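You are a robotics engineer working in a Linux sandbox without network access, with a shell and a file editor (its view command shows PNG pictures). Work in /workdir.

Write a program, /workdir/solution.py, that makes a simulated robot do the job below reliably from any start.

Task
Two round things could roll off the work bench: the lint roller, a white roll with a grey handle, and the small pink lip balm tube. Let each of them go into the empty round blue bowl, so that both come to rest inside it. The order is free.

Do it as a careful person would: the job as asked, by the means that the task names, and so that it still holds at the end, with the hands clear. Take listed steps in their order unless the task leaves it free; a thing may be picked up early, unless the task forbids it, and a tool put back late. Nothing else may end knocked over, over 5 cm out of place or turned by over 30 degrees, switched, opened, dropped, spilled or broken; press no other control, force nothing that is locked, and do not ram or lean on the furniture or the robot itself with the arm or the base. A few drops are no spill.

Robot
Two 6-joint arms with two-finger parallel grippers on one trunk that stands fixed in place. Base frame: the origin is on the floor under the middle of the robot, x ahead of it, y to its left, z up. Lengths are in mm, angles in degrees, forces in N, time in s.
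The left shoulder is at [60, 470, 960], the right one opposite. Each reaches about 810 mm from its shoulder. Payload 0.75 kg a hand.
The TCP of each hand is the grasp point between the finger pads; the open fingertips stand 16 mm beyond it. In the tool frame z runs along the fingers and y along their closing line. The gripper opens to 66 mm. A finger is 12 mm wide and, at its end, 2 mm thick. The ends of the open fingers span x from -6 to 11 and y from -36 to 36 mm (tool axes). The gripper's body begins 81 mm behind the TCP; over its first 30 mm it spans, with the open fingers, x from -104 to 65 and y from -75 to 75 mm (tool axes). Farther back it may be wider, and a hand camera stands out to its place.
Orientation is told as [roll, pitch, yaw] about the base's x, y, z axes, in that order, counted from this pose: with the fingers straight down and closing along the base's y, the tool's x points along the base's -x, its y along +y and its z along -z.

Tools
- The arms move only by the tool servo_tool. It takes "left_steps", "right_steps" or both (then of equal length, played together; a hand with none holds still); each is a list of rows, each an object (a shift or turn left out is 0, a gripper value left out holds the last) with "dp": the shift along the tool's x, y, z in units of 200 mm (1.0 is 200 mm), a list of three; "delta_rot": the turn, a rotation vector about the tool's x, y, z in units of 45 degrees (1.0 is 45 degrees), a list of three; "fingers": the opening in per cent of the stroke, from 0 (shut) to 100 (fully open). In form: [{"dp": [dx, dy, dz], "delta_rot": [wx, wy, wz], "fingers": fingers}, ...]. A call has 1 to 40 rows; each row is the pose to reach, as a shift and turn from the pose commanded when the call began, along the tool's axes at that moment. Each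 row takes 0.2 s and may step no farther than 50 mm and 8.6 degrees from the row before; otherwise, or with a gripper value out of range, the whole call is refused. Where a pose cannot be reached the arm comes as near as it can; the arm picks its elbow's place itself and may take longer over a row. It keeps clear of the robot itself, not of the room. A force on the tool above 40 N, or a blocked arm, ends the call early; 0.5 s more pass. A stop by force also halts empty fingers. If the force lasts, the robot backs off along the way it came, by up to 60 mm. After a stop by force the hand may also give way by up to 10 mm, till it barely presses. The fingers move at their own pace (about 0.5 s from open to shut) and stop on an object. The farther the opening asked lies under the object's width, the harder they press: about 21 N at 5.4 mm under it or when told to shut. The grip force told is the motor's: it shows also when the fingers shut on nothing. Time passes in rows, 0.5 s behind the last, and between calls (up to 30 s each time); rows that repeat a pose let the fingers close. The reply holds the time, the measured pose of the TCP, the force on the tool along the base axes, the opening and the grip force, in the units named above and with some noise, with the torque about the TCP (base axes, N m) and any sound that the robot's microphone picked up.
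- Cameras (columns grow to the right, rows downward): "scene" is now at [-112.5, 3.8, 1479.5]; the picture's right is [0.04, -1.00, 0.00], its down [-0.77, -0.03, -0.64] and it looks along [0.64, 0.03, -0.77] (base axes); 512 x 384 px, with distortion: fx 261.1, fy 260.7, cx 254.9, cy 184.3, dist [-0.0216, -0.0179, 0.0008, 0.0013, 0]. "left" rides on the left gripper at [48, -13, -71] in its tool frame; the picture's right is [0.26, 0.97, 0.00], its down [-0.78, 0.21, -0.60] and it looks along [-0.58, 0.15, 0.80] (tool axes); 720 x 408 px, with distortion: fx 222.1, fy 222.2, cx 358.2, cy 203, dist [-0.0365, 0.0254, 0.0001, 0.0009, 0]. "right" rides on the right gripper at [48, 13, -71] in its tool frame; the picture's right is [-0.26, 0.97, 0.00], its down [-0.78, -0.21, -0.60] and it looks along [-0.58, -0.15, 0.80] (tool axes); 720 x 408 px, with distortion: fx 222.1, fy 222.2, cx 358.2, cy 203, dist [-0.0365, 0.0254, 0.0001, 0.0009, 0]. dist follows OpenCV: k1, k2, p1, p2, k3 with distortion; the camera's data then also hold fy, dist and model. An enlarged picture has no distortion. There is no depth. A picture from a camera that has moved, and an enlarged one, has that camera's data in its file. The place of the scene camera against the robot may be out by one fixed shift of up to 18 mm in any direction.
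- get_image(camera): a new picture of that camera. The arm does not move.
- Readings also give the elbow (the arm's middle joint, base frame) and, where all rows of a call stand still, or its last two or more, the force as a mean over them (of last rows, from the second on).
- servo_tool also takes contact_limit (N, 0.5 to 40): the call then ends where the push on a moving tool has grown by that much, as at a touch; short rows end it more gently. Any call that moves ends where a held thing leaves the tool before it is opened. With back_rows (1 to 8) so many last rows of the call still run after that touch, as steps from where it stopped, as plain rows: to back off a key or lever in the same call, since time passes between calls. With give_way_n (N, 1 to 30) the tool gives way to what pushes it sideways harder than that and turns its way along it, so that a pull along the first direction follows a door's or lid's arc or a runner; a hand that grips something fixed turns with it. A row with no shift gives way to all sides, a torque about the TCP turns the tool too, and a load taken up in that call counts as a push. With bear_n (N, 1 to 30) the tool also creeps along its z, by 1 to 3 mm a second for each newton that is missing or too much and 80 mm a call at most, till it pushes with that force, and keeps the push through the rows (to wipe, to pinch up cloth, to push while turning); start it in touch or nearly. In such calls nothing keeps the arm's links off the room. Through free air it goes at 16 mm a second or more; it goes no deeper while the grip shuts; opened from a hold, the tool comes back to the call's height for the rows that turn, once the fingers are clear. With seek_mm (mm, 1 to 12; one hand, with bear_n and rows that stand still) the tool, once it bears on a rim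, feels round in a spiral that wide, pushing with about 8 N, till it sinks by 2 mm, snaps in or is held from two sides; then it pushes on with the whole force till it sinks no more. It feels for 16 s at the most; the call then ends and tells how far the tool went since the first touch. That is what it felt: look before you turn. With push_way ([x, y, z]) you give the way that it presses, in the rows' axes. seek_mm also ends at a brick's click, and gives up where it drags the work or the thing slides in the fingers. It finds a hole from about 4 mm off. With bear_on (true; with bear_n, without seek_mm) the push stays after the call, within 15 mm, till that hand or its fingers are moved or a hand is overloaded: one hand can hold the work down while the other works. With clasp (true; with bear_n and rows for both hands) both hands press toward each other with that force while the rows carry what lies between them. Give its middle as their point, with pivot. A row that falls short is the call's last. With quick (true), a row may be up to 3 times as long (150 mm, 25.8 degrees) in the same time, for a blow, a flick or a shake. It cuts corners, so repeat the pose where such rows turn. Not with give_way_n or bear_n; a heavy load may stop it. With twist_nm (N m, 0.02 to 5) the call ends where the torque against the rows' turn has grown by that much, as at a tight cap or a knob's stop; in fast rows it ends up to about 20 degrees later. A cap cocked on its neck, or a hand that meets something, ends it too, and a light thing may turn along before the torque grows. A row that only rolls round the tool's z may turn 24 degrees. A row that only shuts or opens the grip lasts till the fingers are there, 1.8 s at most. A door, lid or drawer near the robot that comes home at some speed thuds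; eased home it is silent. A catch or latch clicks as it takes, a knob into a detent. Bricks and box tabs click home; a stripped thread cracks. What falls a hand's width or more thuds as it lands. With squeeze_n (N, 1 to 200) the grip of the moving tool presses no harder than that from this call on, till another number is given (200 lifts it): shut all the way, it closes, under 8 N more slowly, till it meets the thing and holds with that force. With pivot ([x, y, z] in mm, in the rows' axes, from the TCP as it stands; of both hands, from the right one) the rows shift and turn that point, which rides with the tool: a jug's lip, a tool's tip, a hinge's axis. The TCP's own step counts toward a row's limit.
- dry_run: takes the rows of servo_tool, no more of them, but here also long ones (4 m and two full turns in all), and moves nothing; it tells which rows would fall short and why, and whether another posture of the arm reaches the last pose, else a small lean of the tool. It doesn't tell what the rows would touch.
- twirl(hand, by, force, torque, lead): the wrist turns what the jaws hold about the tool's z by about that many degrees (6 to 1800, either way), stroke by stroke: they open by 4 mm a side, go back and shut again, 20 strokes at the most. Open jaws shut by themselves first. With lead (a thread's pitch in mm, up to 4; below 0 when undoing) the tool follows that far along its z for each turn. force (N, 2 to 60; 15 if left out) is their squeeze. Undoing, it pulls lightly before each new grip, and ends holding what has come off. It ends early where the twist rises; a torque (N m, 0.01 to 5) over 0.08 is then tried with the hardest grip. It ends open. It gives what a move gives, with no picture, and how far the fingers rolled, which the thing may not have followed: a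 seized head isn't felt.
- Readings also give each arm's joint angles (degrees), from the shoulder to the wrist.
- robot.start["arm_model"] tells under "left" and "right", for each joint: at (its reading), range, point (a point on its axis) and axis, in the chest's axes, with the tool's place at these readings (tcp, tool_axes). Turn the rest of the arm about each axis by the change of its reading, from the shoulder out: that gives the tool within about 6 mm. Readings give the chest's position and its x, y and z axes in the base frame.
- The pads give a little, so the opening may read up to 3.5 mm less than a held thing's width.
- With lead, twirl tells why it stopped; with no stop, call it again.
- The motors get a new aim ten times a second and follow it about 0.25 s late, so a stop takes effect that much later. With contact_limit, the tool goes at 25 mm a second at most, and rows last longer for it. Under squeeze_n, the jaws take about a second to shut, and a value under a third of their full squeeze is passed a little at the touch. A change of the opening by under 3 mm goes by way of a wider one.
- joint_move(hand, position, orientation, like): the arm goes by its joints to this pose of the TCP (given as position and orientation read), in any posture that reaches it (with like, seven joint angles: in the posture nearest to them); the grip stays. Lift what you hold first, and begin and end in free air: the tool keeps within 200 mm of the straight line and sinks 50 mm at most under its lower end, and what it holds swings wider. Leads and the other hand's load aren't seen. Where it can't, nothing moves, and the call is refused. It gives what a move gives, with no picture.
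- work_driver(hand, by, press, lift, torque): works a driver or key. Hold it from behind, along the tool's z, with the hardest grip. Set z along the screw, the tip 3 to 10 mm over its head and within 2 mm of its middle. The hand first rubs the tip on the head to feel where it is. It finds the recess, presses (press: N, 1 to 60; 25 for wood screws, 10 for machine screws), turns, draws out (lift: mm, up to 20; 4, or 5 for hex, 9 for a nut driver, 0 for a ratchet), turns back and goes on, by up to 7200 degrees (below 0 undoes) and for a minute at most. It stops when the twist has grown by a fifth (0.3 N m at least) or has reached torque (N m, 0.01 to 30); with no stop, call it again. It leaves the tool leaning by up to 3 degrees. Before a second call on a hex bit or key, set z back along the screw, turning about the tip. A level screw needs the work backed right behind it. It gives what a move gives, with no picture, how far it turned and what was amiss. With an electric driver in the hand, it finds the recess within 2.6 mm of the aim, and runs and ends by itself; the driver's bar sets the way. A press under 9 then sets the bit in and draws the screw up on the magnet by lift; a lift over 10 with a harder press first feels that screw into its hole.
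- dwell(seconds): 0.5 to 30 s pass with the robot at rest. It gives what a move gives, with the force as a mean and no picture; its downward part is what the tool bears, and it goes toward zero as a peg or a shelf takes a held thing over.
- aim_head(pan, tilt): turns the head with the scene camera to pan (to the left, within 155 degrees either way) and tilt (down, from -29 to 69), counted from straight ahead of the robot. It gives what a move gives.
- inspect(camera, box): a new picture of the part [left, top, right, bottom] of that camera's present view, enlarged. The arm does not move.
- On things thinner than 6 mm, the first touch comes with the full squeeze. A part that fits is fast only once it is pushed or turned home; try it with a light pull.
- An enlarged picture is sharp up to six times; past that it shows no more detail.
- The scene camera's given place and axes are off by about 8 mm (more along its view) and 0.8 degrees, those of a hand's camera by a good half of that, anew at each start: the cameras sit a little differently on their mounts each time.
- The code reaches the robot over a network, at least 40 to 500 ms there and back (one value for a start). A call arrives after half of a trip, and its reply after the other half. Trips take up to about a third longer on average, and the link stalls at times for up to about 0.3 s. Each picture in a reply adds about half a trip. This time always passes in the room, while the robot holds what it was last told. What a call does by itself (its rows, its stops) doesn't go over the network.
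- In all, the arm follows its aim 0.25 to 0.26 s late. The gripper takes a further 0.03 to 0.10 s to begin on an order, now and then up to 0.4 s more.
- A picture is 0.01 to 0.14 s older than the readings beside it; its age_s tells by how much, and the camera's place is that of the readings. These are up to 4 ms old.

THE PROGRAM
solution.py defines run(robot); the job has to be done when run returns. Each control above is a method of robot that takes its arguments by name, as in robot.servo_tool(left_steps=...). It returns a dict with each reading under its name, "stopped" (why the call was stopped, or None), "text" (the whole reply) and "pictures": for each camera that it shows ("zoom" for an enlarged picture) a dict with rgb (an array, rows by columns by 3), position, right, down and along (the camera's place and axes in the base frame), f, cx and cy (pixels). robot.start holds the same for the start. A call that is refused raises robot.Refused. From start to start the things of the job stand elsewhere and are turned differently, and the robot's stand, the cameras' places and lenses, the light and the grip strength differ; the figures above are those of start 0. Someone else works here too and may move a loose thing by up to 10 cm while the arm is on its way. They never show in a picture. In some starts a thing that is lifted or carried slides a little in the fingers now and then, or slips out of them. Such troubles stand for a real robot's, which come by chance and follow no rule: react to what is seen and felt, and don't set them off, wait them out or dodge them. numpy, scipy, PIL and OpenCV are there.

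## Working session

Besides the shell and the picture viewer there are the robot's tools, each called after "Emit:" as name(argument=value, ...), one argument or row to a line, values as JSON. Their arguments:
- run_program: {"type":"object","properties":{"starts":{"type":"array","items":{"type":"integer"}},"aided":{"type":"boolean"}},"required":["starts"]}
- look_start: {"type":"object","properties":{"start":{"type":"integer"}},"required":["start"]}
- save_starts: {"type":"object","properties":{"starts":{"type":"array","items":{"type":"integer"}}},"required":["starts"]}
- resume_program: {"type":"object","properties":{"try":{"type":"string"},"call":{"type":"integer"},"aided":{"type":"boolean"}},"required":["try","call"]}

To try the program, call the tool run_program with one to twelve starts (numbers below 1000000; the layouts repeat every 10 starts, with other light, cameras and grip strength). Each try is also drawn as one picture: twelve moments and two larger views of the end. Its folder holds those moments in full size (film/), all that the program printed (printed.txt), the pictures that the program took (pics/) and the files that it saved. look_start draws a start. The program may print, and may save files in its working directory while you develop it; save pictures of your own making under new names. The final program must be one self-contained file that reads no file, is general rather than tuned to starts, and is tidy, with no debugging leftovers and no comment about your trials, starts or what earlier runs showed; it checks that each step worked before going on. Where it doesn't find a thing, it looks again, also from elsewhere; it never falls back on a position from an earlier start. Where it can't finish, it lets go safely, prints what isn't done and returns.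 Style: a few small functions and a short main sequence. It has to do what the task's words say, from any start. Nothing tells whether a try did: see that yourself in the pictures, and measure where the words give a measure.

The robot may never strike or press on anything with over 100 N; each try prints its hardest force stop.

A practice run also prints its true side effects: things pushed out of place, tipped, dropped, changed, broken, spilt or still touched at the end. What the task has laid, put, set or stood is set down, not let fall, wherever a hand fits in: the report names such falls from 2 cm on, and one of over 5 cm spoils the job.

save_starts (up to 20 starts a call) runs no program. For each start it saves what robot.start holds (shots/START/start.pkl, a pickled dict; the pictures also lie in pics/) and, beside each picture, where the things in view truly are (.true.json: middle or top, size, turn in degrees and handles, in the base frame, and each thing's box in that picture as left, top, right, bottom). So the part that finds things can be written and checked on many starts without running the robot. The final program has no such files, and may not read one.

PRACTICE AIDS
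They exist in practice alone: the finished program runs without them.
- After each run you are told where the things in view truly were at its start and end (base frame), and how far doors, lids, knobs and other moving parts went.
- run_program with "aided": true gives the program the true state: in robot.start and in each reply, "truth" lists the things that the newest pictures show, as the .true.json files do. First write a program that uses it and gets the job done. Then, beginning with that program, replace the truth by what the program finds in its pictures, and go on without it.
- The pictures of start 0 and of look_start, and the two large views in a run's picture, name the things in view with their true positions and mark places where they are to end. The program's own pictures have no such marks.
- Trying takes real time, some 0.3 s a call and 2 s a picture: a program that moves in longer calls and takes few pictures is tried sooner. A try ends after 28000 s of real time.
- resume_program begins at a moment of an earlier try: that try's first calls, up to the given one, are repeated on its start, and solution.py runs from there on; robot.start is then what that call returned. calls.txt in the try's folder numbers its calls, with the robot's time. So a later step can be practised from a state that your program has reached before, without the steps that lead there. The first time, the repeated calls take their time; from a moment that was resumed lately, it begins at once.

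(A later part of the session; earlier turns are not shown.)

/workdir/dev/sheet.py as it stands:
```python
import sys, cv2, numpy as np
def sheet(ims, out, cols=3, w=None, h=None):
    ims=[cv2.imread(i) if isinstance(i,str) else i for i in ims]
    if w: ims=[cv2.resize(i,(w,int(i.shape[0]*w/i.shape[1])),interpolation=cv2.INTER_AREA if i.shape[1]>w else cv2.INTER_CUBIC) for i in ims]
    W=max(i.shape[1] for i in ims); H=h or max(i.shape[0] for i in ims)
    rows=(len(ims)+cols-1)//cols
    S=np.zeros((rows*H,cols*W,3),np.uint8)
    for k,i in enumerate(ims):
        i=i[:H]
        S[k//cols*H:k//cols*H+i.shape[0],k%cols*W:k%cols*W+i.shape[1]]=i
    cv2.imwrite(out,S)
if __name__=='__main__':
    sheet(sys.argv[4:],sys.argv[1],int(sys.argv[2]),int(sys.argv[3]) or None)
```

Emit:
run_program(
  starts=[100,101,102,103,104,105,106,107,108,109],
)

```text
start 100: the program ran to its end; ended at 225 s after 154 calls; force stops 0; side effects: none; picture: runs/015_start100/film.png
truly, at the start (base frame, mm): lint roller middle [528.0, -178.0, 786.0], turned -20.0 degrees; blue wash bowl middle [566.0, 113.0, 806.0], turned -135.0 degrees; pink lip balm tube middle [344.0, 51.0, 770.0], turned -135.0 degrees
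truly, at the end (base frame, mm): lint roller middle [551.0, 105.0, 801.0], turned -36.0 degrees; blue wash bowl middle [562.0, 107.0, 806.0], turned -133.0 degrees; pink lip balm tube middle [581.0, 147.0, 774.0], turned -125.0 degrees
truly, parts that move: lavender mist bottle button slides from 0 (shut) to 4 (open) mm: -0 at the start, -0 to -0 on the way, -0 at the end; small clear mist bottle button on the bench slides from 0 (shut) to 4 (open) mm: -0 at the start, -0 to -0 on the way, -0 at the end; left bench drawer slides from 0 (shut) to 310 (open) mm: 0 at the start, 0 to 0 on the way, 0 at the end; amber spray bottle trigger on the bench turns from 0 (shut) to 20 (open) degrees: -0 at the start, -0 to -0 on the way, -0 at the end
The lip balm tube is in the bowl.
The lint roller is in the bowl.

start 101: the program ran to its end; ended at 343 s after 235 calls; force stops 0; side effects: none; picture: runs/015_start101/film.png
truly, at the start (base frame, mm): lint roller middle [542.0, -255.0, 786.0], turned -44.0 degrees; blue wash bowl middle [527.0, 50.0, 806.0], turned 147.0 degrees; pink lip balm tube middle [344.0, -19.0, 770.0], turned -135.0 degrees; clear spray hood middle [757.0, -106.0, 855.0], turned -50.0 degrees; lavender mist bottle button middle [757.0, -106.0, 857.0], slid to -0.0 (shut 0.0, open 4.0); lavender mist pump middle [757.0, -106.0, 808.0], turned -50.0 degrees
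truly, at the end (base frame, mm): lint roller middle [512.0, 51.0, 801.0], turned -39.0 degrees; blue wash bowl middle [520.0, 51.0, 806.0], turned 147.0 degrees; pink lip balm tube middle [545.0, 98.0, 774.0], turned -129.0 degrees
truly, parts that move: lavender mist bottle button slides from 0 (shut) to 4 (open) mm: -0 at the start, -0 to -0 on the way, -0 at the end; left bench drawer slides from 0 (shut) to 310 (open) mm: 0 at the start, 0 to 0 on the way, 0 at the end; small clear mist bottle button on the bench slides from 0 (shut) to 4 (open) mm: -0 at the start, -0 to -0 on the way, -0 at the end; amber spray bottle trigger on the bench turns from 0 (shut) to 20 (open) degrees: -0 at the start, -0 to -0 on the way, -0 at the end
lint roller: it is no longer where it was
lint roller: it slipped out of the fingers
lint roller: it slipped out of the fingers
The lip balm tube is in the bowl.
The lint roller is in the bowl.

start 102: the program ran to its end; ended at 230 s after 157 calls; force stops 0; side effects: none; picture: runs/015_start102/film.png
truly, at the start (base frame, mm): lint roller middle [629.0, -192.0, 786.0], turned -48.0 degrees; blue wash bowl middle [601.0, 78.0, 806.0], turned -135.0 degrees; pink lip balm tube middle [380.0, 16.0, 770.0], turned -135.0 degrees
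truly, at the end (base frame, mm): lint roller middle [587.0, 75.0, 801.0], turned -36.0 degrees; blue wash bowl middle [595.0, 76.0, 806.0], turned -135.0 degrees; pink lip balm tube middle [620.0, 111.0, 774.0], turned -128.0 degrees
truly, parts that move: lavender mist bottle button slides from 0 (shut) to 4 (open) mm: -0 at the start, -0 to -0 on the way, -0 at the end; small clear mist bottle button on the bench slides from 0 (shut) to 4 (open) mm: -0 at the start, -0 to -0 on the way, -0 at the end; left bench drawer slides from 0 (shut) to 310 (open) mm: 0 at the start, 0 to 0 on the way, 0 at the end; amber spray bottle trigger on the bench turns from 0 (shut) to 20 (open) degrees: -0 at the start, -0 to -0 on the way, -0 at the end
The lip balm tube is in the bowl.
The lint roller is in the bowl.

start 103: the program ran to its end; ended at 219 s after 127 calls; force stops 0; side effects: none; picture: runs/015_start103/film.png
truly, at the start (base frame, mm): lint roller middle [457.0, -120.0, 786.0], turned -47.0 degrees; blue wash bowl middle [619.0, 113.0, 806.0], turned -135.0 degrees; pink lip balm tube middle [380.0, 16.0, 770.0], turned -135.0 degrees
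truly, at the end (base frame, mm): lint roller middle [612.0, 110.0, 800.0], turned -33.0 degrees; blue wash bowl middle [620.0, 110.0, 806.0], turned -135.0 degrees; pink lip balm tube middle [632.0, 146.0, 774.0], turned -123.0 degrees
truly, parts that move: lavender mist bottle button slides from 0 (shut) to 4 (open) mm: -0 at the start, -0 to -0 on the way, -0 at the end; small clear mist bottle button on the bench slides from 0 (shut) to 4 (open) mm: -0 at the start, -0 to -0 on the way, -0 at the end; left bench drawer slides from 0 (shut) to 310 (open) mm: 0 at the start, 0 to 0 on the way, 0 at the end; amber spray bottle trigger on the bench turns from 0 (shut) to 20 (open) degrees: -0 at the start, -0 to -0 on the way, -0 at the end; white mist bottle button on the bench slides from 0 (shut) to 4 (open) mm: -0 at the start, -0 to -0 on the way, -0 at the end
lint roller: it is no longer where it was
The lip balm tube is in the bowl.
The lint roller is in the bowl.

start 104: the program ran to its end; ended at 299 s after 161 calls; force stops 0; side effects: none; picture: runs/015_start104/film.png
truly, at the start (base frame, mm): lint roller middle [447.0, -175.0, 786.0], turned 131.0 degrees; blue wash bowl middle [581.0, 105.0, 806.0], turned -124.0 degrees; pink lip balm tube middle [344.0, -19.0, 770.0], turned -135.0 degrees; clear spray hood middle [757.0, -106.0, 855.0], turned -50.0 degrees; lavender mist bottle button middle [757.0, -106.0, 857.0], slid to -0.0 (shut 0.0, open 4.0)
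truly, at the end (base frame, mm): lint roller middle [579.0, 100.0, 801.0], turned -35.0 degrees; blue wash bowl middle [585.0, 99.0, 806.0], turned -124.0 degrees; pink lip balm tube middle [625.0, 154.0, 774.0], turned -127.0 degrees
truly, parts that move: lavender mist bottle button slides from 0 (shut) to 4 (open) mm: -0 at the start, -0 to -0 on the way, -0 at the end; small clear mist bottle button on the bench slides from 0 (shut) to 4 (open) mm: -0 at the start, -0 to -0 on the way, -0 at the end; left bench drawer slides from 0 (shut) to 310 (open) mm: 0 at the start, 0 to 0 on the way, 0 at the end; amber spray bottle trigger on the bench turns from 0 (shut) to 20 (open) degrees: -0 at the start, -0 to -0 on the way, -0 at the end; soap pump slides from 0 (shut) to 13 (open) mm: -0 at the start, -0 to -0 on the way, -0 at the end
The lip balm tube is in the bowl.
The lint roller is in the bowl.

start 105: the program ran to its end; ended at 255 s after 168 calls; force stops 0; side effects: none; picture: runs/015_start105/film.png
truly, at the start (base frame, mm): lint roller middle [489.0, -112.0, 786.0], turned -63.0 degrees; blue wash bowl middle [591.0, 102.0, 806.0], turned 118.0 degrees; pink lip balm tube middle [380.0, 16.0, 770.0], turned -135.0 degrees
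truly, at the end (base frame, mm): lint roller middle [582.0, 107.0, 800.0], turned -34.0 degrees; blue wash bowl middle [587.0, 103.0, 806.0], turned 119.0 degrees; pink lip balm tube middle [603.0, 150.0, 774.0], turned -123.0 degrees
truly, parts that move: lavender mist bottle button slides from 0 (shut) to 4 (open) mm: -0 at the start, -0 to -0 on the way, -0 at the end; small clear mist bottle button on the bench slides from 0 (shut) to 4 (open) mm: -0 at the start, -0 to -0 on the way, -0 at the end; left bench drawer slides from 0 (shut) to 310 (open) mm: 0 at the start, 0 to 0 on the way, 0 at the end; amber spray bottle trigger on the bench turns from 0 (shut) to 20 (open) degrees: -0 at the start, -0 to -0 on the way, -0 at the end
lint roller: it is no longer where it was
The lip balm tube is in the bowl.
The lint roller is in the bowl.

start 106: the program ran to its end; ended at 235 s after 159 calls; force stops 0; side effects: none; picture: runs/015_start106/film.png
truly, at the start (base frame, mm): lint roller middle [521.0, -90.0, 786.0], turned 122.0 degrees; blue wash bowl middle [636.0, 113.0, 806.0], turned -135.0 degrees; pink lip balm tube middle [415.0, 52.0, 770.0], turned -135.0 degrees
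truly, at the end (base frame, mm): lint roller middle [626.0, 94.0, 800.0], turned 152.0 degrees; blue wash bowl middle [623.0, 104.0, 806.0], turned -137.0 degrees; pink lip balm tube middle [636.0, 145.0, 774.0], turned -119.0 degrees
truly, parts that move: lavender mist bottle button slides from 0 (shut) to 4 (open) mm: -0 at the start, -0 to -0 on the way, -0 at the end; small clear mist bottle button on the bench slides from 0 (shut) to 4 (open) mm: -0 at the start, -0 to -0 on the way, -0 at the end; left bench drawer slides from 0 (shut) to 310 (open) mm: 0 at the start, 0 to 0 on the way, 0 at the end; amber spray bottle trigger on the bench turns from 0 (shut) to 20 (open) degrees: -0 at the start, -0 to -0 on the way, -0 at the end
The lip balm tube is in the bowl.
The lint roller is in the bowl.

start 107: the program ran to its end; ended at 219 s after 156 calls; force stops 0; side effects: none; picture: runs/015_start107/film.png
truly, at the start (base frame, mm): lint roller middle [503.0, -93.0, 786.0], turned -35.0 degrees; blue wash bowl middle [641.0, 141.0, 806.0], turned -147.0 degrees; pink lip balm tube middle [415.0, 51.0, 770.0], turned -135.0 degrees
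truly, at the end (base frame, mm): lint roller middle [631.0, 145.0, 801.0], turned -28.0 degrees; blue wash bowl middle [636.0, 143.0, 806.0], turned -147.0 degrees; pink lip balm tube middle [657.0, 178.0, 774.0], turned -119.0 degrees
truly, parts that move: lavender mist bottle button slides from 0 (shut) to 4 (open) mm: -0 at the start, -0 to -0 on the way, -0 at the end; small clear mist bottle button on the bench slides from 0 (shut) to 4 (open) mm: -0 at the start, -0 to -0 on the way, -0 at the end; left bench drawer slides from 0 (shut) to 310 (open) mm: 0 at the start, 0 to 0 on the way, 0 at the end; amber spray bottle trigger on the bench turns from 0 (shut) to 20 (open) degrees: -0 at the start, -0 to -0 on the way, -0 at the end
The lip balm tube is in the bowl.
The lint roller is in the bowl.

start 108: the program ran to its end; ended at 156 s after 113 calls; force stops 0; side effects: none; picture: runs/015_start108/film.png
truly, at the start (base frame, mm): lint roller middle [446.0, 55.0, 786.0], turned -45.0 degrees; blue wash bowl middle [615.0, 207.0, 806.0], turned -53.0 degrees; pink lip balm tube middle [344.0, 52.0, 770.0], turned -135.0 degrees
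truly, at the end (base frame, mm): lint roller middle [606.0, 204.0, 800.0], turned -25.0 degrees; blue wash bowl middle [612.0, 200.0, 806.0], turned -52.0 degrees; pink lip balm tube middle [621.0, 249.0, 774.0], turned -113.0 degrees
truly, parts that move: lavender mist bottle button slides from 0 (shut) to 4 (open) mm: -0 at the start, -0 to -0 on the way, -0 at the end; small clear mist bottle button on the bench slides from 0 (shut) to 4 (open) mm: -0 at the start, -0 to -0 on the way, -0 at the end; left bench drawer slides from 0 (shut) to 310 (open) mm: 0 at the start, 0 to 0 on the way, 0 at the end; amber spray bottle trigger on the bench turns from 0 (shut) to 20 (open) degrees: -0 at the start, -0 to -0 on the way, -0 at the end; soap pump slides from 0 (shut) to 13 (open) mm: -0 at the start, -0 to -0 on the way, -0 at the end
The lip balm tube is in the bowl.
The lint roller is in the bowl.

start 109: the program ran to its end; ended at 252 s after 169 calls; force stops 0; side effects: none; picture: runs/015_start109/film.png
truly, at the start (base frame, mm): lint roller middle [591.0, -137.0, 786.0], turned 129.0 degrees; blue wash bowl middle [636.0, 113.0, 806.0], turned -135.0 degrees; pink lip balm tube middle [415.0, 51.0, 770.0], turned -135.0 degrees
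truly, at the end (base frame, mm): lint roller middle [643.0, 99.0, 800.0], turned 151.0 degrees; blue wash bowl middle [638.0, 103.0, 806.0], turned -133.0 degrees; pink lip balm tube middle [651.0, 147.0, 774.0], turned -115.0 degrees
truly, parts that move: lavender mist bottle button slides from 0 (shut) to 4 (open) mm: -0 at the start, -0 to -0 on the way, -0 at the end; small clear mist bottle button on the bench slides from 0 (shut) to 4 (open) mm: -0 at the start, -0 to -0 on the way, -0 at the end; left bench drawer slides from 0 (shut) to 310 (open) mm: 0 at the start, 0 to 0 on the way, 0 at the end; amber spray bottle trigger on the bench turns from 0 (shut) to 20 (open) degrees: -0 at the start, -0 to -0 on the way, -0 at the end
lint roller: it is no longer where it was
The lip balm tube is in the bowl.
The lint roller is in the bowl.
```

```bash
cd /workdir && ls runs/015_start101 runs/015_start101/film | tr '\n' ' '; cat > dev/ends.py <<'E'
import sys,glob,cv2; sys.path.insert(0,'/workdir/dev')
from sheet import sheet
ims=[]
for d in sorted(glob.glob(f'runs/{sys.argv[1]}_*')):
    f=[p for p in sorted(glob.glob(d+'/pics/*.png')) if 'left' in p][-1]
    im=cv2.imread(f)[20:300,180:560].copy(); cv2.putText(im,d[9:],(5,20),0,.7,(255,255,255),2); ims.append(im)
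sheet(ims,'/workdir/pics/a.png',int(sys.argv[2]),300)
E
python3 dev/ends.py 015 5
```

```text
runs/015_start101: calls.txt film film.png pics printed.txt solution.py  runs/015_start101/film: 00_0s.png 01_20s.png 02_43s.png 03_61s.png 04_83s.png 05_116s.png 06_137s.png 07_175s.png 08_207s.png 09_245s.png 10_305s.png 11_343s.png 
```

View /workdir/pics/a.png

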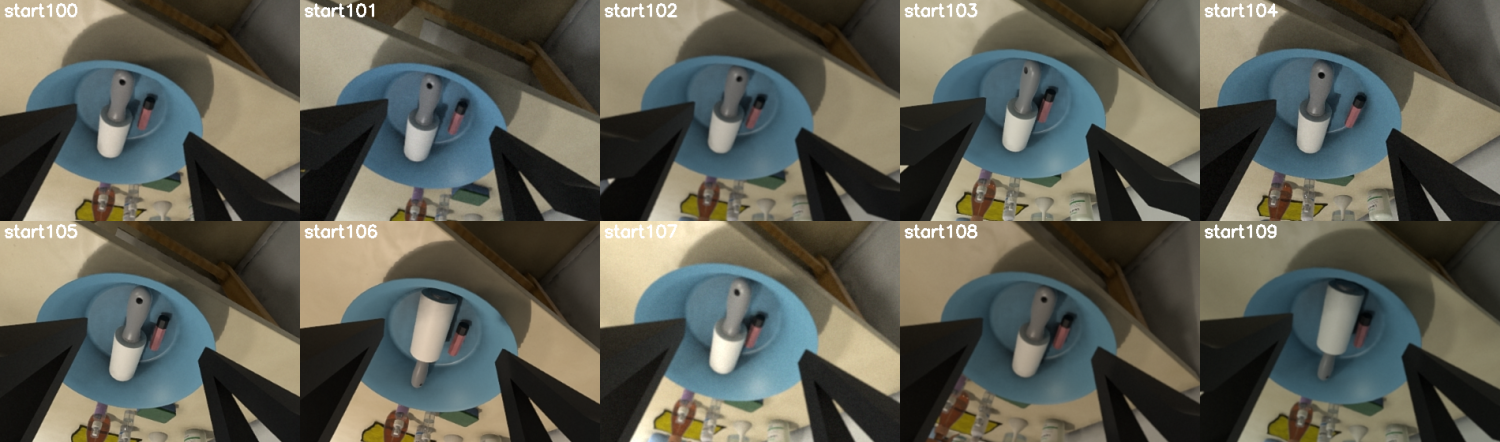

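View /workdir/runs/015_start101/film.png

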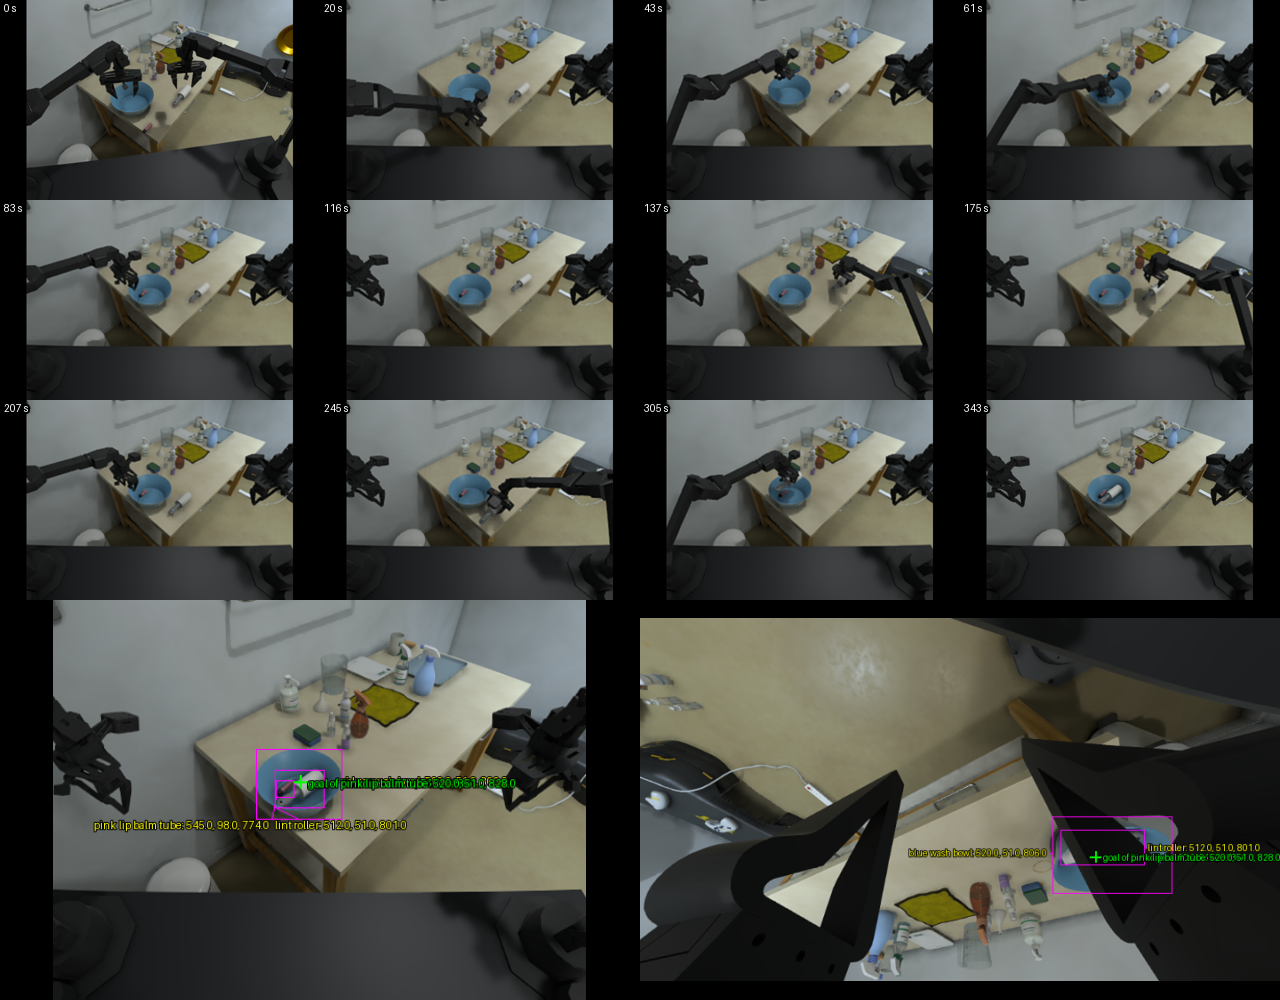

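```bash
cd /workdir && md5sum solution.py dev/main.py runs/015_start101/solution.py; ls runs | tail -3
```

```text
884a0803224fbc7a9ded6563e7286ce4  solution.py
884a0803224fbc7a9ded6563e7286ce4  dev/main.py
884a0803224fbc7a9ded6563e7286ce4  runs/015_start101/solution.py
015_start107
015_start108
015_start109
```

Emit:
run_program(
  starts=[4110,5221,6332,7443,8554,9665,10776,11887,12998,13009],
)

```text
start 4110: the program ran to its end; ended at 278 s after 164 calls; force stops 0; side effects: none; picture: runs/016_start4110/film.png
truly, at the start (base frame, mm): lint roller middle [528.0, -178.0, 786.0], turned -20.0 degrees; blue wash bowl middle [566.0, 113.0, 806.0], turned -135.0 degrees; pink lip balm tube middle [344.0, 51.0, 770.0], turned -135.0 degrees
truly, at the end (base frame, mm): lint roller middle [556.0, 109.0, 800.0], turned -34.0 degrees; blue wash bowl middle [562.0, 107.0, 806.0], turned -135.0 degrees; pink lip balm tube middle [586.0, 149.0, 774.0], turned -125.0 degrees
truly, parts that move: lavender mist bottle button slides from 0 (shut) to 4 (open) mm: -0 at the start, -0 to -0 on the way, -0 at the end; small clear mist bottle button on the bench slides from 0 (shut) to 4 (open) mm: -0 at the start, -0 to -0 on the way, -0 at the end; left bench drawer slides from 0 (shut) to 310 (open) mm: 0 at the start, 0 to 0 on the way, 0 at the end; amber spray bottle trigger on the bench turns from 0 (shut) to 20 (open) degrees: -0 at the start, -0 to -0 on the way, -0 at the end
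lint roller: it is no longer where it was
The lip balm tube is in the bowl.
The lint roller is in the bowl.

start 5221: the program ran to its end; ended at 239 s after 162 calls; force stops 0; side effects: none; picture: runs/016_start5221/film.png
truly, at the start (base frame, mm): lint roller middle [542.0, -255.0, 786.0], turned -44.0 degrees; blue wash bowl middle [528.0, 49.0, 806.0], turned 147.0 degrees; pink lip balm tube middle [344.0, -19.0, 770.0], turned -135.0 degrees
truly, at the end (base frame, mm): lint roller middle [515.0, 48.0, 801.0], turned -40.0 degrees; blue wash bowl middle [524.0, 48.0, 806.0], turned 146.0 degrees; pink lip balm tube middle [546.0, 89.0, 774.0], turned -131.0 degrees
truly, parts that move: lavender mist bottle button slides from 0 (shut) to 4 (open) mm: -0 at the start, -0 to -0 on the way, -0 at the end; left bench drawer slides from 0 (shut) to 310 (open) mm: 0 at the start, 0 to 0 on the way, 0 at the end; small clear mist bottle button on the bench slides from 0 (shut) to 4 (open) mm: -0 at the start, -0 to -0 on the way, -0 at the end; amber spray bottle trigger on the bench turns from 0 (shut) to 20 (open) degrees: -0 at the start, -0 to -0 on the way, -0 at the end
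The lip balm tube is in the bowl.
The lint roller is in the bowl.

start 6332: the program ran to its end; ended at 295 s after 196 calls; force stops 0; side effects: none; picture: runs/016_start6332/film.png
truly, at the start (base frame, mm): lint roller middle [629.0, -192.0, 786.0], turned -48.0 degrees; blue wash bowl middle [601.0, 78.0, 806.0], turned -135.0 degrees; pink lip balm tube middle [380.0, 16.0, 770.0], turned -135.0 degrees
truly, at the end (base frame, mm): lint roller middle [600.0, 81.0, 800.0], turned -32.0 degrees; blue wash bowl middle [605.0, 77.0, 806.0], turned -135.0 degrees; pink lip balm tube middle [628.0, 117.0, 774.0], turned -126.0 degrees
truly, parts that move: lavender mist bottle button slides from 0 (shut) to 4 (open) mm: -0 at the start, -0 to -0 on the way, -0 at the end; small clear mist bottle button on the bench slides from 0 (shut) to 4 (open) mm: -0 at the start, -0 to -0 on the way, -0 at the end; left bench drawer slides from 0 (shut) to 310 (open) mm: 0 at the start, 0 to 0 on the way, 0 at the end; amber spray bottle trigger on the bench turns from 0 (shut) to 20 (open) degrees: -0 at the start, -0 to -0 on the way, -0 at the end; white mist bottle button on the bench slides from 0 (shut) to 4 (open) mm: -0 at the start, -0 to -0 on the way, -0 at the end
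lint roller: it is no longer where it was
lint roller: it slipped out of the fingers
The lip balm tube is in the bowl.
The lint roller is in the bowl.

start 7443: the program ran to its end; ended at 251 s after 151 calls; force stops 0; side effects: none; picture: runs/016_start7443/film.png
truly, at the start (base frame, mm): lint roller middle [457.0, -120.0, 786.0], turned -47.0 degrees; blue wash bowl middle [619.0, 113.0, 806.0], turned -135.0 degrees; pink lip balm tube middle [380.0, 16.0, 770.0], turned -135.0 degrees
truly, at the end (base frame, mm): lint roller middle [611.0, 104.0, 801.0], turned -36.0 degrees; blue wash bowl middle [621.0, 105.0, 806.0], turned -134.0 degrees; pink lip balm tube middle [636.0, 145.0, 774.0], turned -122.0 degrees
truly, parts that move: lavender mist bottle button slides from 0 (shut) to 4 (open) mm: -0 at the start, -0 to -0 on the way, -0 at the end; small clear mist bottle button on the bench slides from 0 (shut) to 4 (open) mm: -0 at the start, -0 to -0 on the way, -0 at the end; left bench drawer slides from 0 (shut) to 310 (open) mm: 0 at the start, 0 to 0 on the way, 0 at the end; amber spray bottle trigger on the bench turns from 0 (shut) to 20 (open) degrees: -0 at the start, -0 to -0 on the way, -0 at the end; white mist bottle button on the bench slides from 0 (shut) to 4 (open) mm: -0 at the start, -0 to -0 on the way, -0 at the end
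The lip balm tube is in the bowl.
The lint roller is in the bowl.

start 8554: the program ran to its end; ended at 248 s after 159 calls; force stops 0; side effects: none; picture: runs/016_start8554/film.png
truly, at the start (base frame, mm): lint roller middle [447.0, -175.0, 786.0], turned 131.0 degrees; blue wash bowl middle [581.0, 105.0, 806.0], turned -124.0 degrees; pink lip balm tube middle [344.0, -19.0, 770.0], turned -135.0 degrees
truly, at the end (base frame, mm): lint roller middle [568.0, 104.0, 801.0], turned -36.0 degrees; blue wash bowl middle [574.0, 103.0, 806.0], turned -123.0 degrees; pink lip balm tube middle [597.0, 139.0, 774.0], turned -127.0 degrees
truly, parts that move: lavender mist bottle button slides from 0 (shut) to 4 (open) mm: -0 at the start, -0 to -0 on the way, -0 at the end; small clear mist bottle button on the bench slides from 0 (shut) to 4 (open) mm: -0 at the start, -0 to -0 on the way, -0 at the end; left bench drawer slides from 0 (shut) to 310 (open) mm: 0 at the start, 0 to 0 on the way, 0 at the end; amber spray bottle trigger on the bench turns from 0 (shut) to 20 (open) degrees: -0 at the start, -0 to -0 on the way, -0 at the end; soap pump slides from 0 (shut) to 13 (open) mm: -0 at the start, -0 to -0 on the way, -0 at the end
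The lip balm tube is in the bowl.
The lint roller is in the bowl.

start 9665: the program ran to its end; ended at 233 s after 159 calls; force stops 0; side effects: none; picture: runs/016_start9665/film.png
truly, at the start (base frame, mm): lint roller middle [489.0, -112.0, 786.0], turned -63.0 degrees; blue wash bowl middle [591.0, 102.0, 806.0], turned 118.0 degrees; pink lip balm tube middle [380.0, 16.0, 770.0], turned -135.0 degrees
truly, at the end (base frame, mm): lint roller middle [573.0, 105.0, 800.0], turned -35.0 degrees; blue wash bowl middle [578.0, 101.0, 806.0], turned 119.0 degrees; pink lip balm tube middle [598.0, 151.0, 774.0], turned -120.0 degrees
truly, parts that move: lavender mist bottle button slides from 0 (shut) to 4 (open) mm: -0 at the start, -0 to -0 on the way, -0 at the end; small clear mist bottle button on the bench slides from 0 (shut) to 4 (open) mm: -0 at the start, -0 to -0 on the way, -0 at the end; left bench drawer slides from 0 (shut) to 310 (open) mm: 0 at the start, 0 to 0 on the way, 0 at the end; amber spray bottle trigger on the bench turns from 0 (shut) to 20 (open) degrees: -0 at the start, -0 to -0 on the way, -0 at the end
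The lip balm tube is in the bowl.
The lint roller is in the bowl.

start 10776: the program ran to its end; ended at 379 s after 246 calls; force stops 0; side effects: none; picture: runs/016_start10776/film.png
truly, at the start (base frame, mm): lint roller middle [521.0, -90.0, 786.0], turned 122.0 degrees; blue wash bowl middle [636.0, 113.0, 806.0], turned -135.0 degrees; pink lip balm tube middle [415.0, 51.0, 770.0], turned -135.0 degrees
truly, at the end (base frame, mm): lint roller middle [614.0, 111.0, 802.0], turned -27.0 degrees; blue wash bowl middle [621.0, 111.0, 806.0], turned -138.0 degrees; pink lip balm tube middle [634.0, 149.0, 774.0], turned -121.0 degrees
truly, parts that move: lavender mist bottle button slides from 0 (shut) to 4 (open) mm: -0 at the start, -0 to -0 on the way, -0 at the end; small clear mist bottle button on the bench slides from 0 (shut) to 4 (open) mm: -0 at the start, -0 to -0 on the way, -0 at the end; left bench drawer slides from 0 (shut) to 310 (open) mm: 0 at the start, 0 to 0 on the way, 0 at the end; amber spray bottle trigger on the bench turns from 0 (shut) to 20 (open) degrees: -0 at the start, -0 to -0 on the way, -0 at the end
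lint roller: it is no longer where it was
lint roller: it slipped out of the fingers
The lip balm tube is in the bowl.
The lint roller is in the bowl.

start 11887: the program ran to its end; ended at 265 s after 151 calls; force stops 0; side effects: none; picture: runs/016_start11887/film.png
truly, at the start (base frame, mm): lint roller middle [503.0, -93.0, 786.0], turned -35.0 degrees; blue wash bowl middle [641.0, 141.0, 806.0], turned -147.0 degrees; pink lip balm tube middle [415.0, 51.0, 770.0], turned -135.0 degrees
truly, at the end (base frame, mm): lint roller middle [623.0, 139.0, 801.0], turned -27.0 degrees; blue wash bowl middle [630.0, 140.0, 806.0], turned -148.0 degrees; pink lip balm tube middle [646.0, 184.0, 774.0], turned -119.0 degrees
truly, parts that move: lavender mist bottle button slides from 0 (shut) to 4 (open) mm: -0 at the start, -0 to -0 on the way, -0 at the end; left bench drawer slides from 0 (shut) to 310 (open) mm: 0 at the start, 0 to 0 on the way, 0 at the end; small clear mist bottle button on the bench slides from 0 (shut) to 4 (open) mm: -0 at the start, -0 to -0 on the way, -0 at the end; amber spray bottle trigger on the bench turns from 0 (shut) to 20 (open) degrees: -0 at the start, -0 to -0 on the way, -0 at the end
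The lip balm tube is in the bowl.
The lint roller is in the bowl.

start 12998: the program ran to its end; ended at 252 s after 140 calls; force stops 0; side effects: none; picture: runs/016_start12998/film.png
truly, at the start (base frame, mm): lint roller middle [446.0, 54.0, 786.0], turned -45.0 degrees; blue wash bowl middle [615.0, 206.0, 806.0], turned -53.0 degrees; pink lip balm tube middle [344.0, 51.0, 770.0], turned -135.0 degrees
truly, at the end (base frame, mm): lint roller middle [617.0, 207.0, 801.0], turned -24.0 degrees; blue wash bowl middle [622.0, 203.0, 806.0], turned -53.0 degrees; pink lip balm tube middle [632.0, 249.0, 774.0], turned -117.0 degrees
truly, parts that move: lavender mist bottle button slides from 0 (shut) to 4 (open) mm: -0 at the start, -0 to -0 on the way, -0 at the end; small clear mist bottle button on the bench slides from 0 (shut) to 4 (open) mm: -0 at the start, -0 to -0 on the way, -0 at the end; left bench drawer slides from 0 (shut) to 310 (open) mm: 0 at the start, 0 to 0 on the way, 0 at the end; amber spray bottle trigger on the bench turns from 0 (shut) to 20 (open) degrees: -0 at the start, -0 to -0 on the way, -0 at the end; soap pump slides from 0 (shut) to 13 (open) mm: -0 at the start, -0 to -0 on the way, -0 at the end
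lint roller: it slipped out of the fingers
The lip balm tube is in the bowl.
The lint roller is in the bowl.

start 13009: the program ran to its end; ended at 345 s after 216 calls; force stops 0; side effects: none; picture: runs/016_start13009/film.png
truly, at the start (base frame, mm): lint roller middle [591.0, -137.0, 786.0], turned 129.0 degrees; blue wash bowl middle [636.0, 113.0, 806.0], turned -135.0 degrees; pink lip balm tube middle [415.0, 51.0, 770.0], turned -135.0 degrees
truly, at the end (base frame, mm): lint roller middle [631.0, 114.0, 799.0], turned -31.0 degrees; blue wash bowl middle [636.0, 111.0, 806.0], turned -135.0 degrees; pink lip balm tube middle [650.0, 147.0, 774.0], turned -121.0 degrees
truly, parts that move: lavender mist bottle button slides from 0 (shut) to 4 (open) mm: -0 at the start, -0 to -0 on the way, -0 at the end; small clear mist bottle button on the bench slides from 0 (shut) to 4 (open) mm: -0 at the start, -0 to -0 on the way, -0 at the end; left bench drawer slides from 0 (shut) to 310 (open) mm: 0 at the start, 0 to 0 on the way, 0 at the end; amber spray bottle trigger on the bench turns from 0 (shut) to 20 (open) degrees: -0 at the start, -0 to -0 on the way, -0 at the end
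lint roller: it slipped out of the fingers
lint roller: it slipped out of the fingers
The lip balm tube is in the bowl.
The lint roller is in the bowl.
```

```bash
cd /workdir && python3 dev/ends.py 016 5 && cp pics/a.png pics/ends016.png && ls runs/016_start12998/pics | grep png | tr '\n' ' '; cat > dev/slips.py <<'E'
import sys,glob,cv2; sys.path.insert(0,'/workdir/dev')
from sheet import sheet
ims=[]
for d in ['015_start101','016_start6332','016_start10776','016_start12998','016_start13009']:
    P=sorted(glob.glob(f'runs/{d}/pics/*.png')); kind=['h' if ('left' in p or 'right' in p) else 's' for p in P]
    looks=[i for i in range(1,len(P)-1) if kind[i]=='h' and kind[i-1]==kind[i+1]=='s' and 'left' in P[i]]
    looks=[i for i in looks[2:]]
    row=[]
    for i in looks[-6:]:
        im=cv2.imread(P[i-1]); cv2.putText(im,d[9:]+' '+P[i-1].split('/')[-1][:3],(10,45),0,1.4,(255,255,255),3); row.append(im)
    ims+=row+[row[0]*0]*(6-len(row))
sheet(ims,'/workdir/pics/a.png',6,300)
E
python3 dev/slips.py
```

```text
000_left.png 000_right.png 000_scene.png 005_zoom.png 008_left.png 009_zoom.png 013_left.png 017_left.png 019_left.png 036_zoom.png 044_zoom.png 047_zoom.png 069_zoom.png 071_left.png 072_zoom.png 075_zoom.png 078_left.png 079_zoom.png 083_left.png 086_left.png 089_left.png 102_zoom.png 108_zoom.png 111_left.png 112_zoom.png 115_left.png 119_left.png 122_left.png 136_zoom.png 141_zoom.png 144_zoom.png 166_zoom.png 168_left.png 169_zoom.png 
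```

View /workdir/pics/ends016.png

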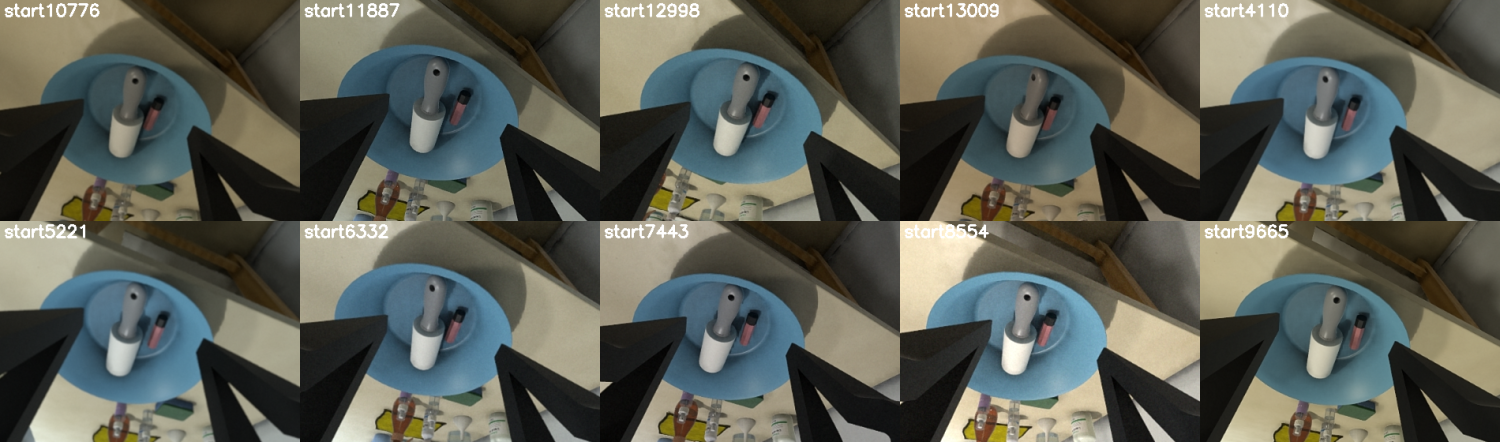

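View /workdir/pics/a.png

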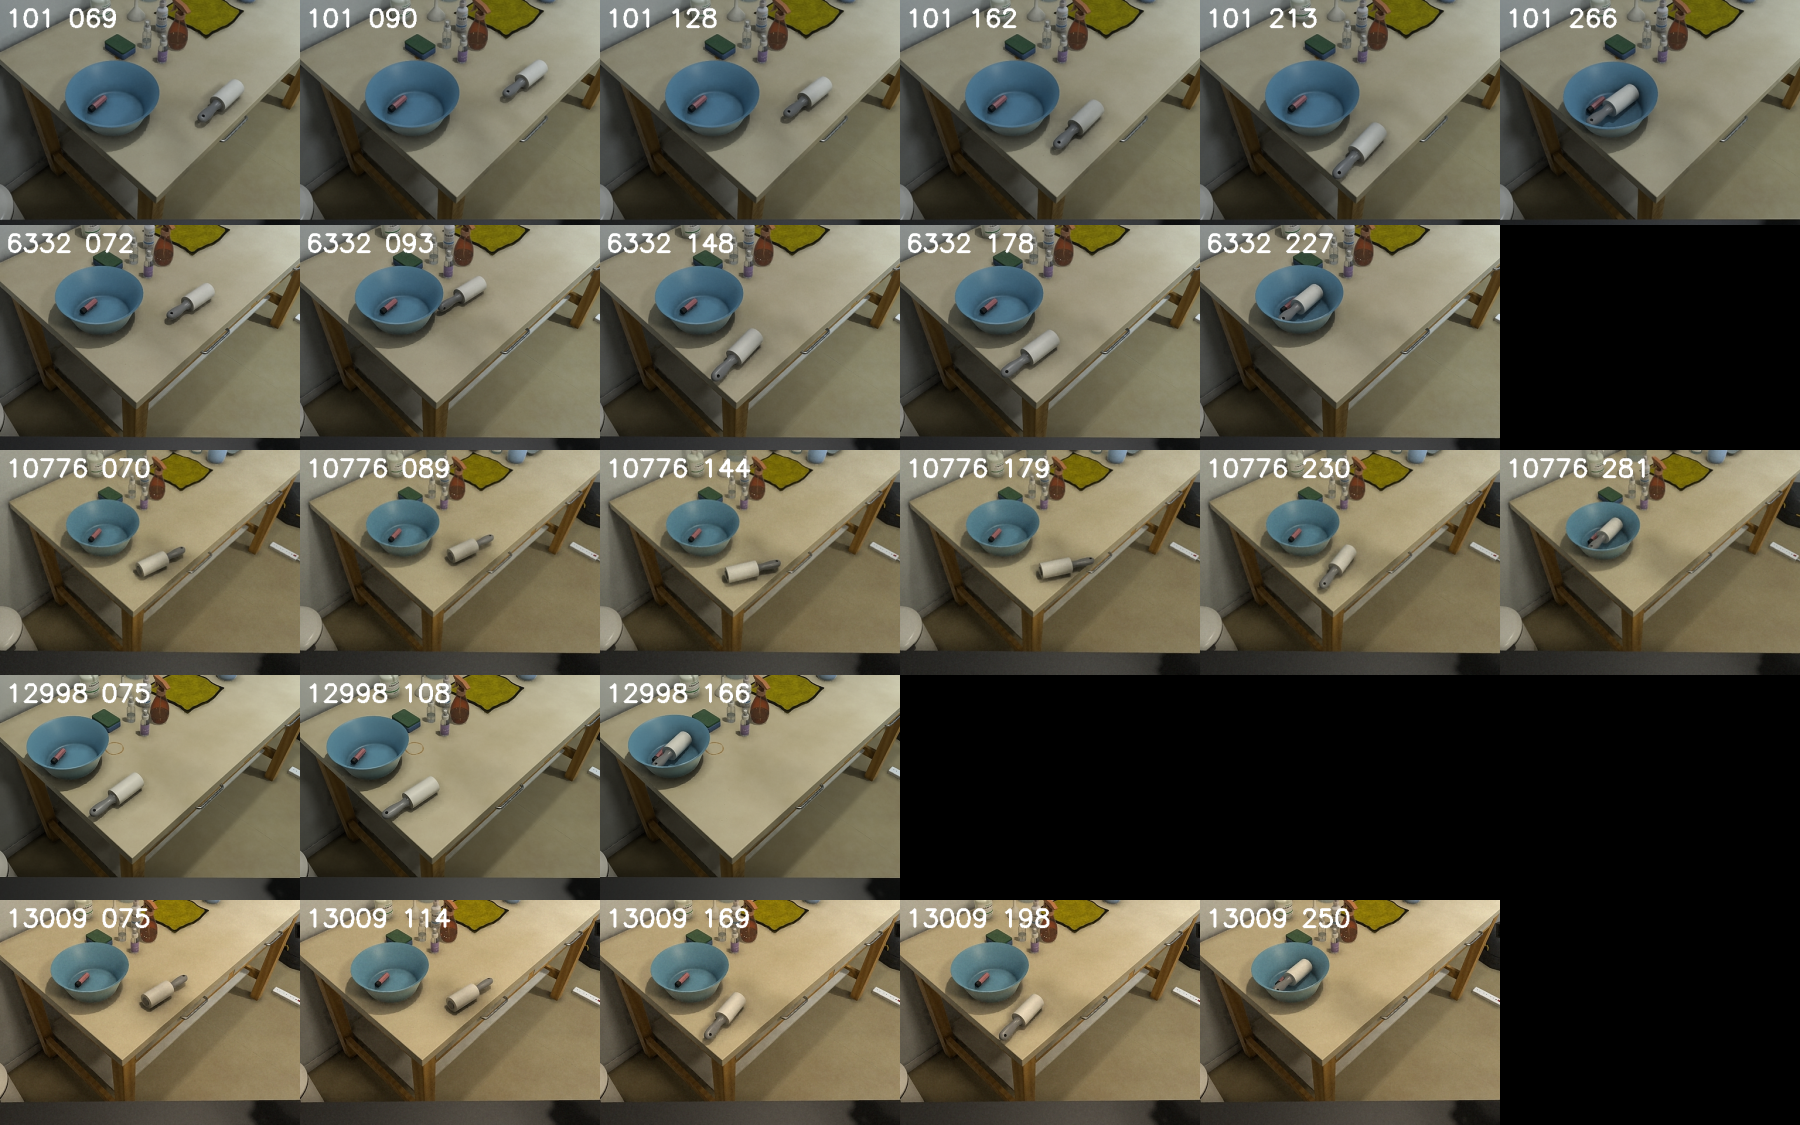

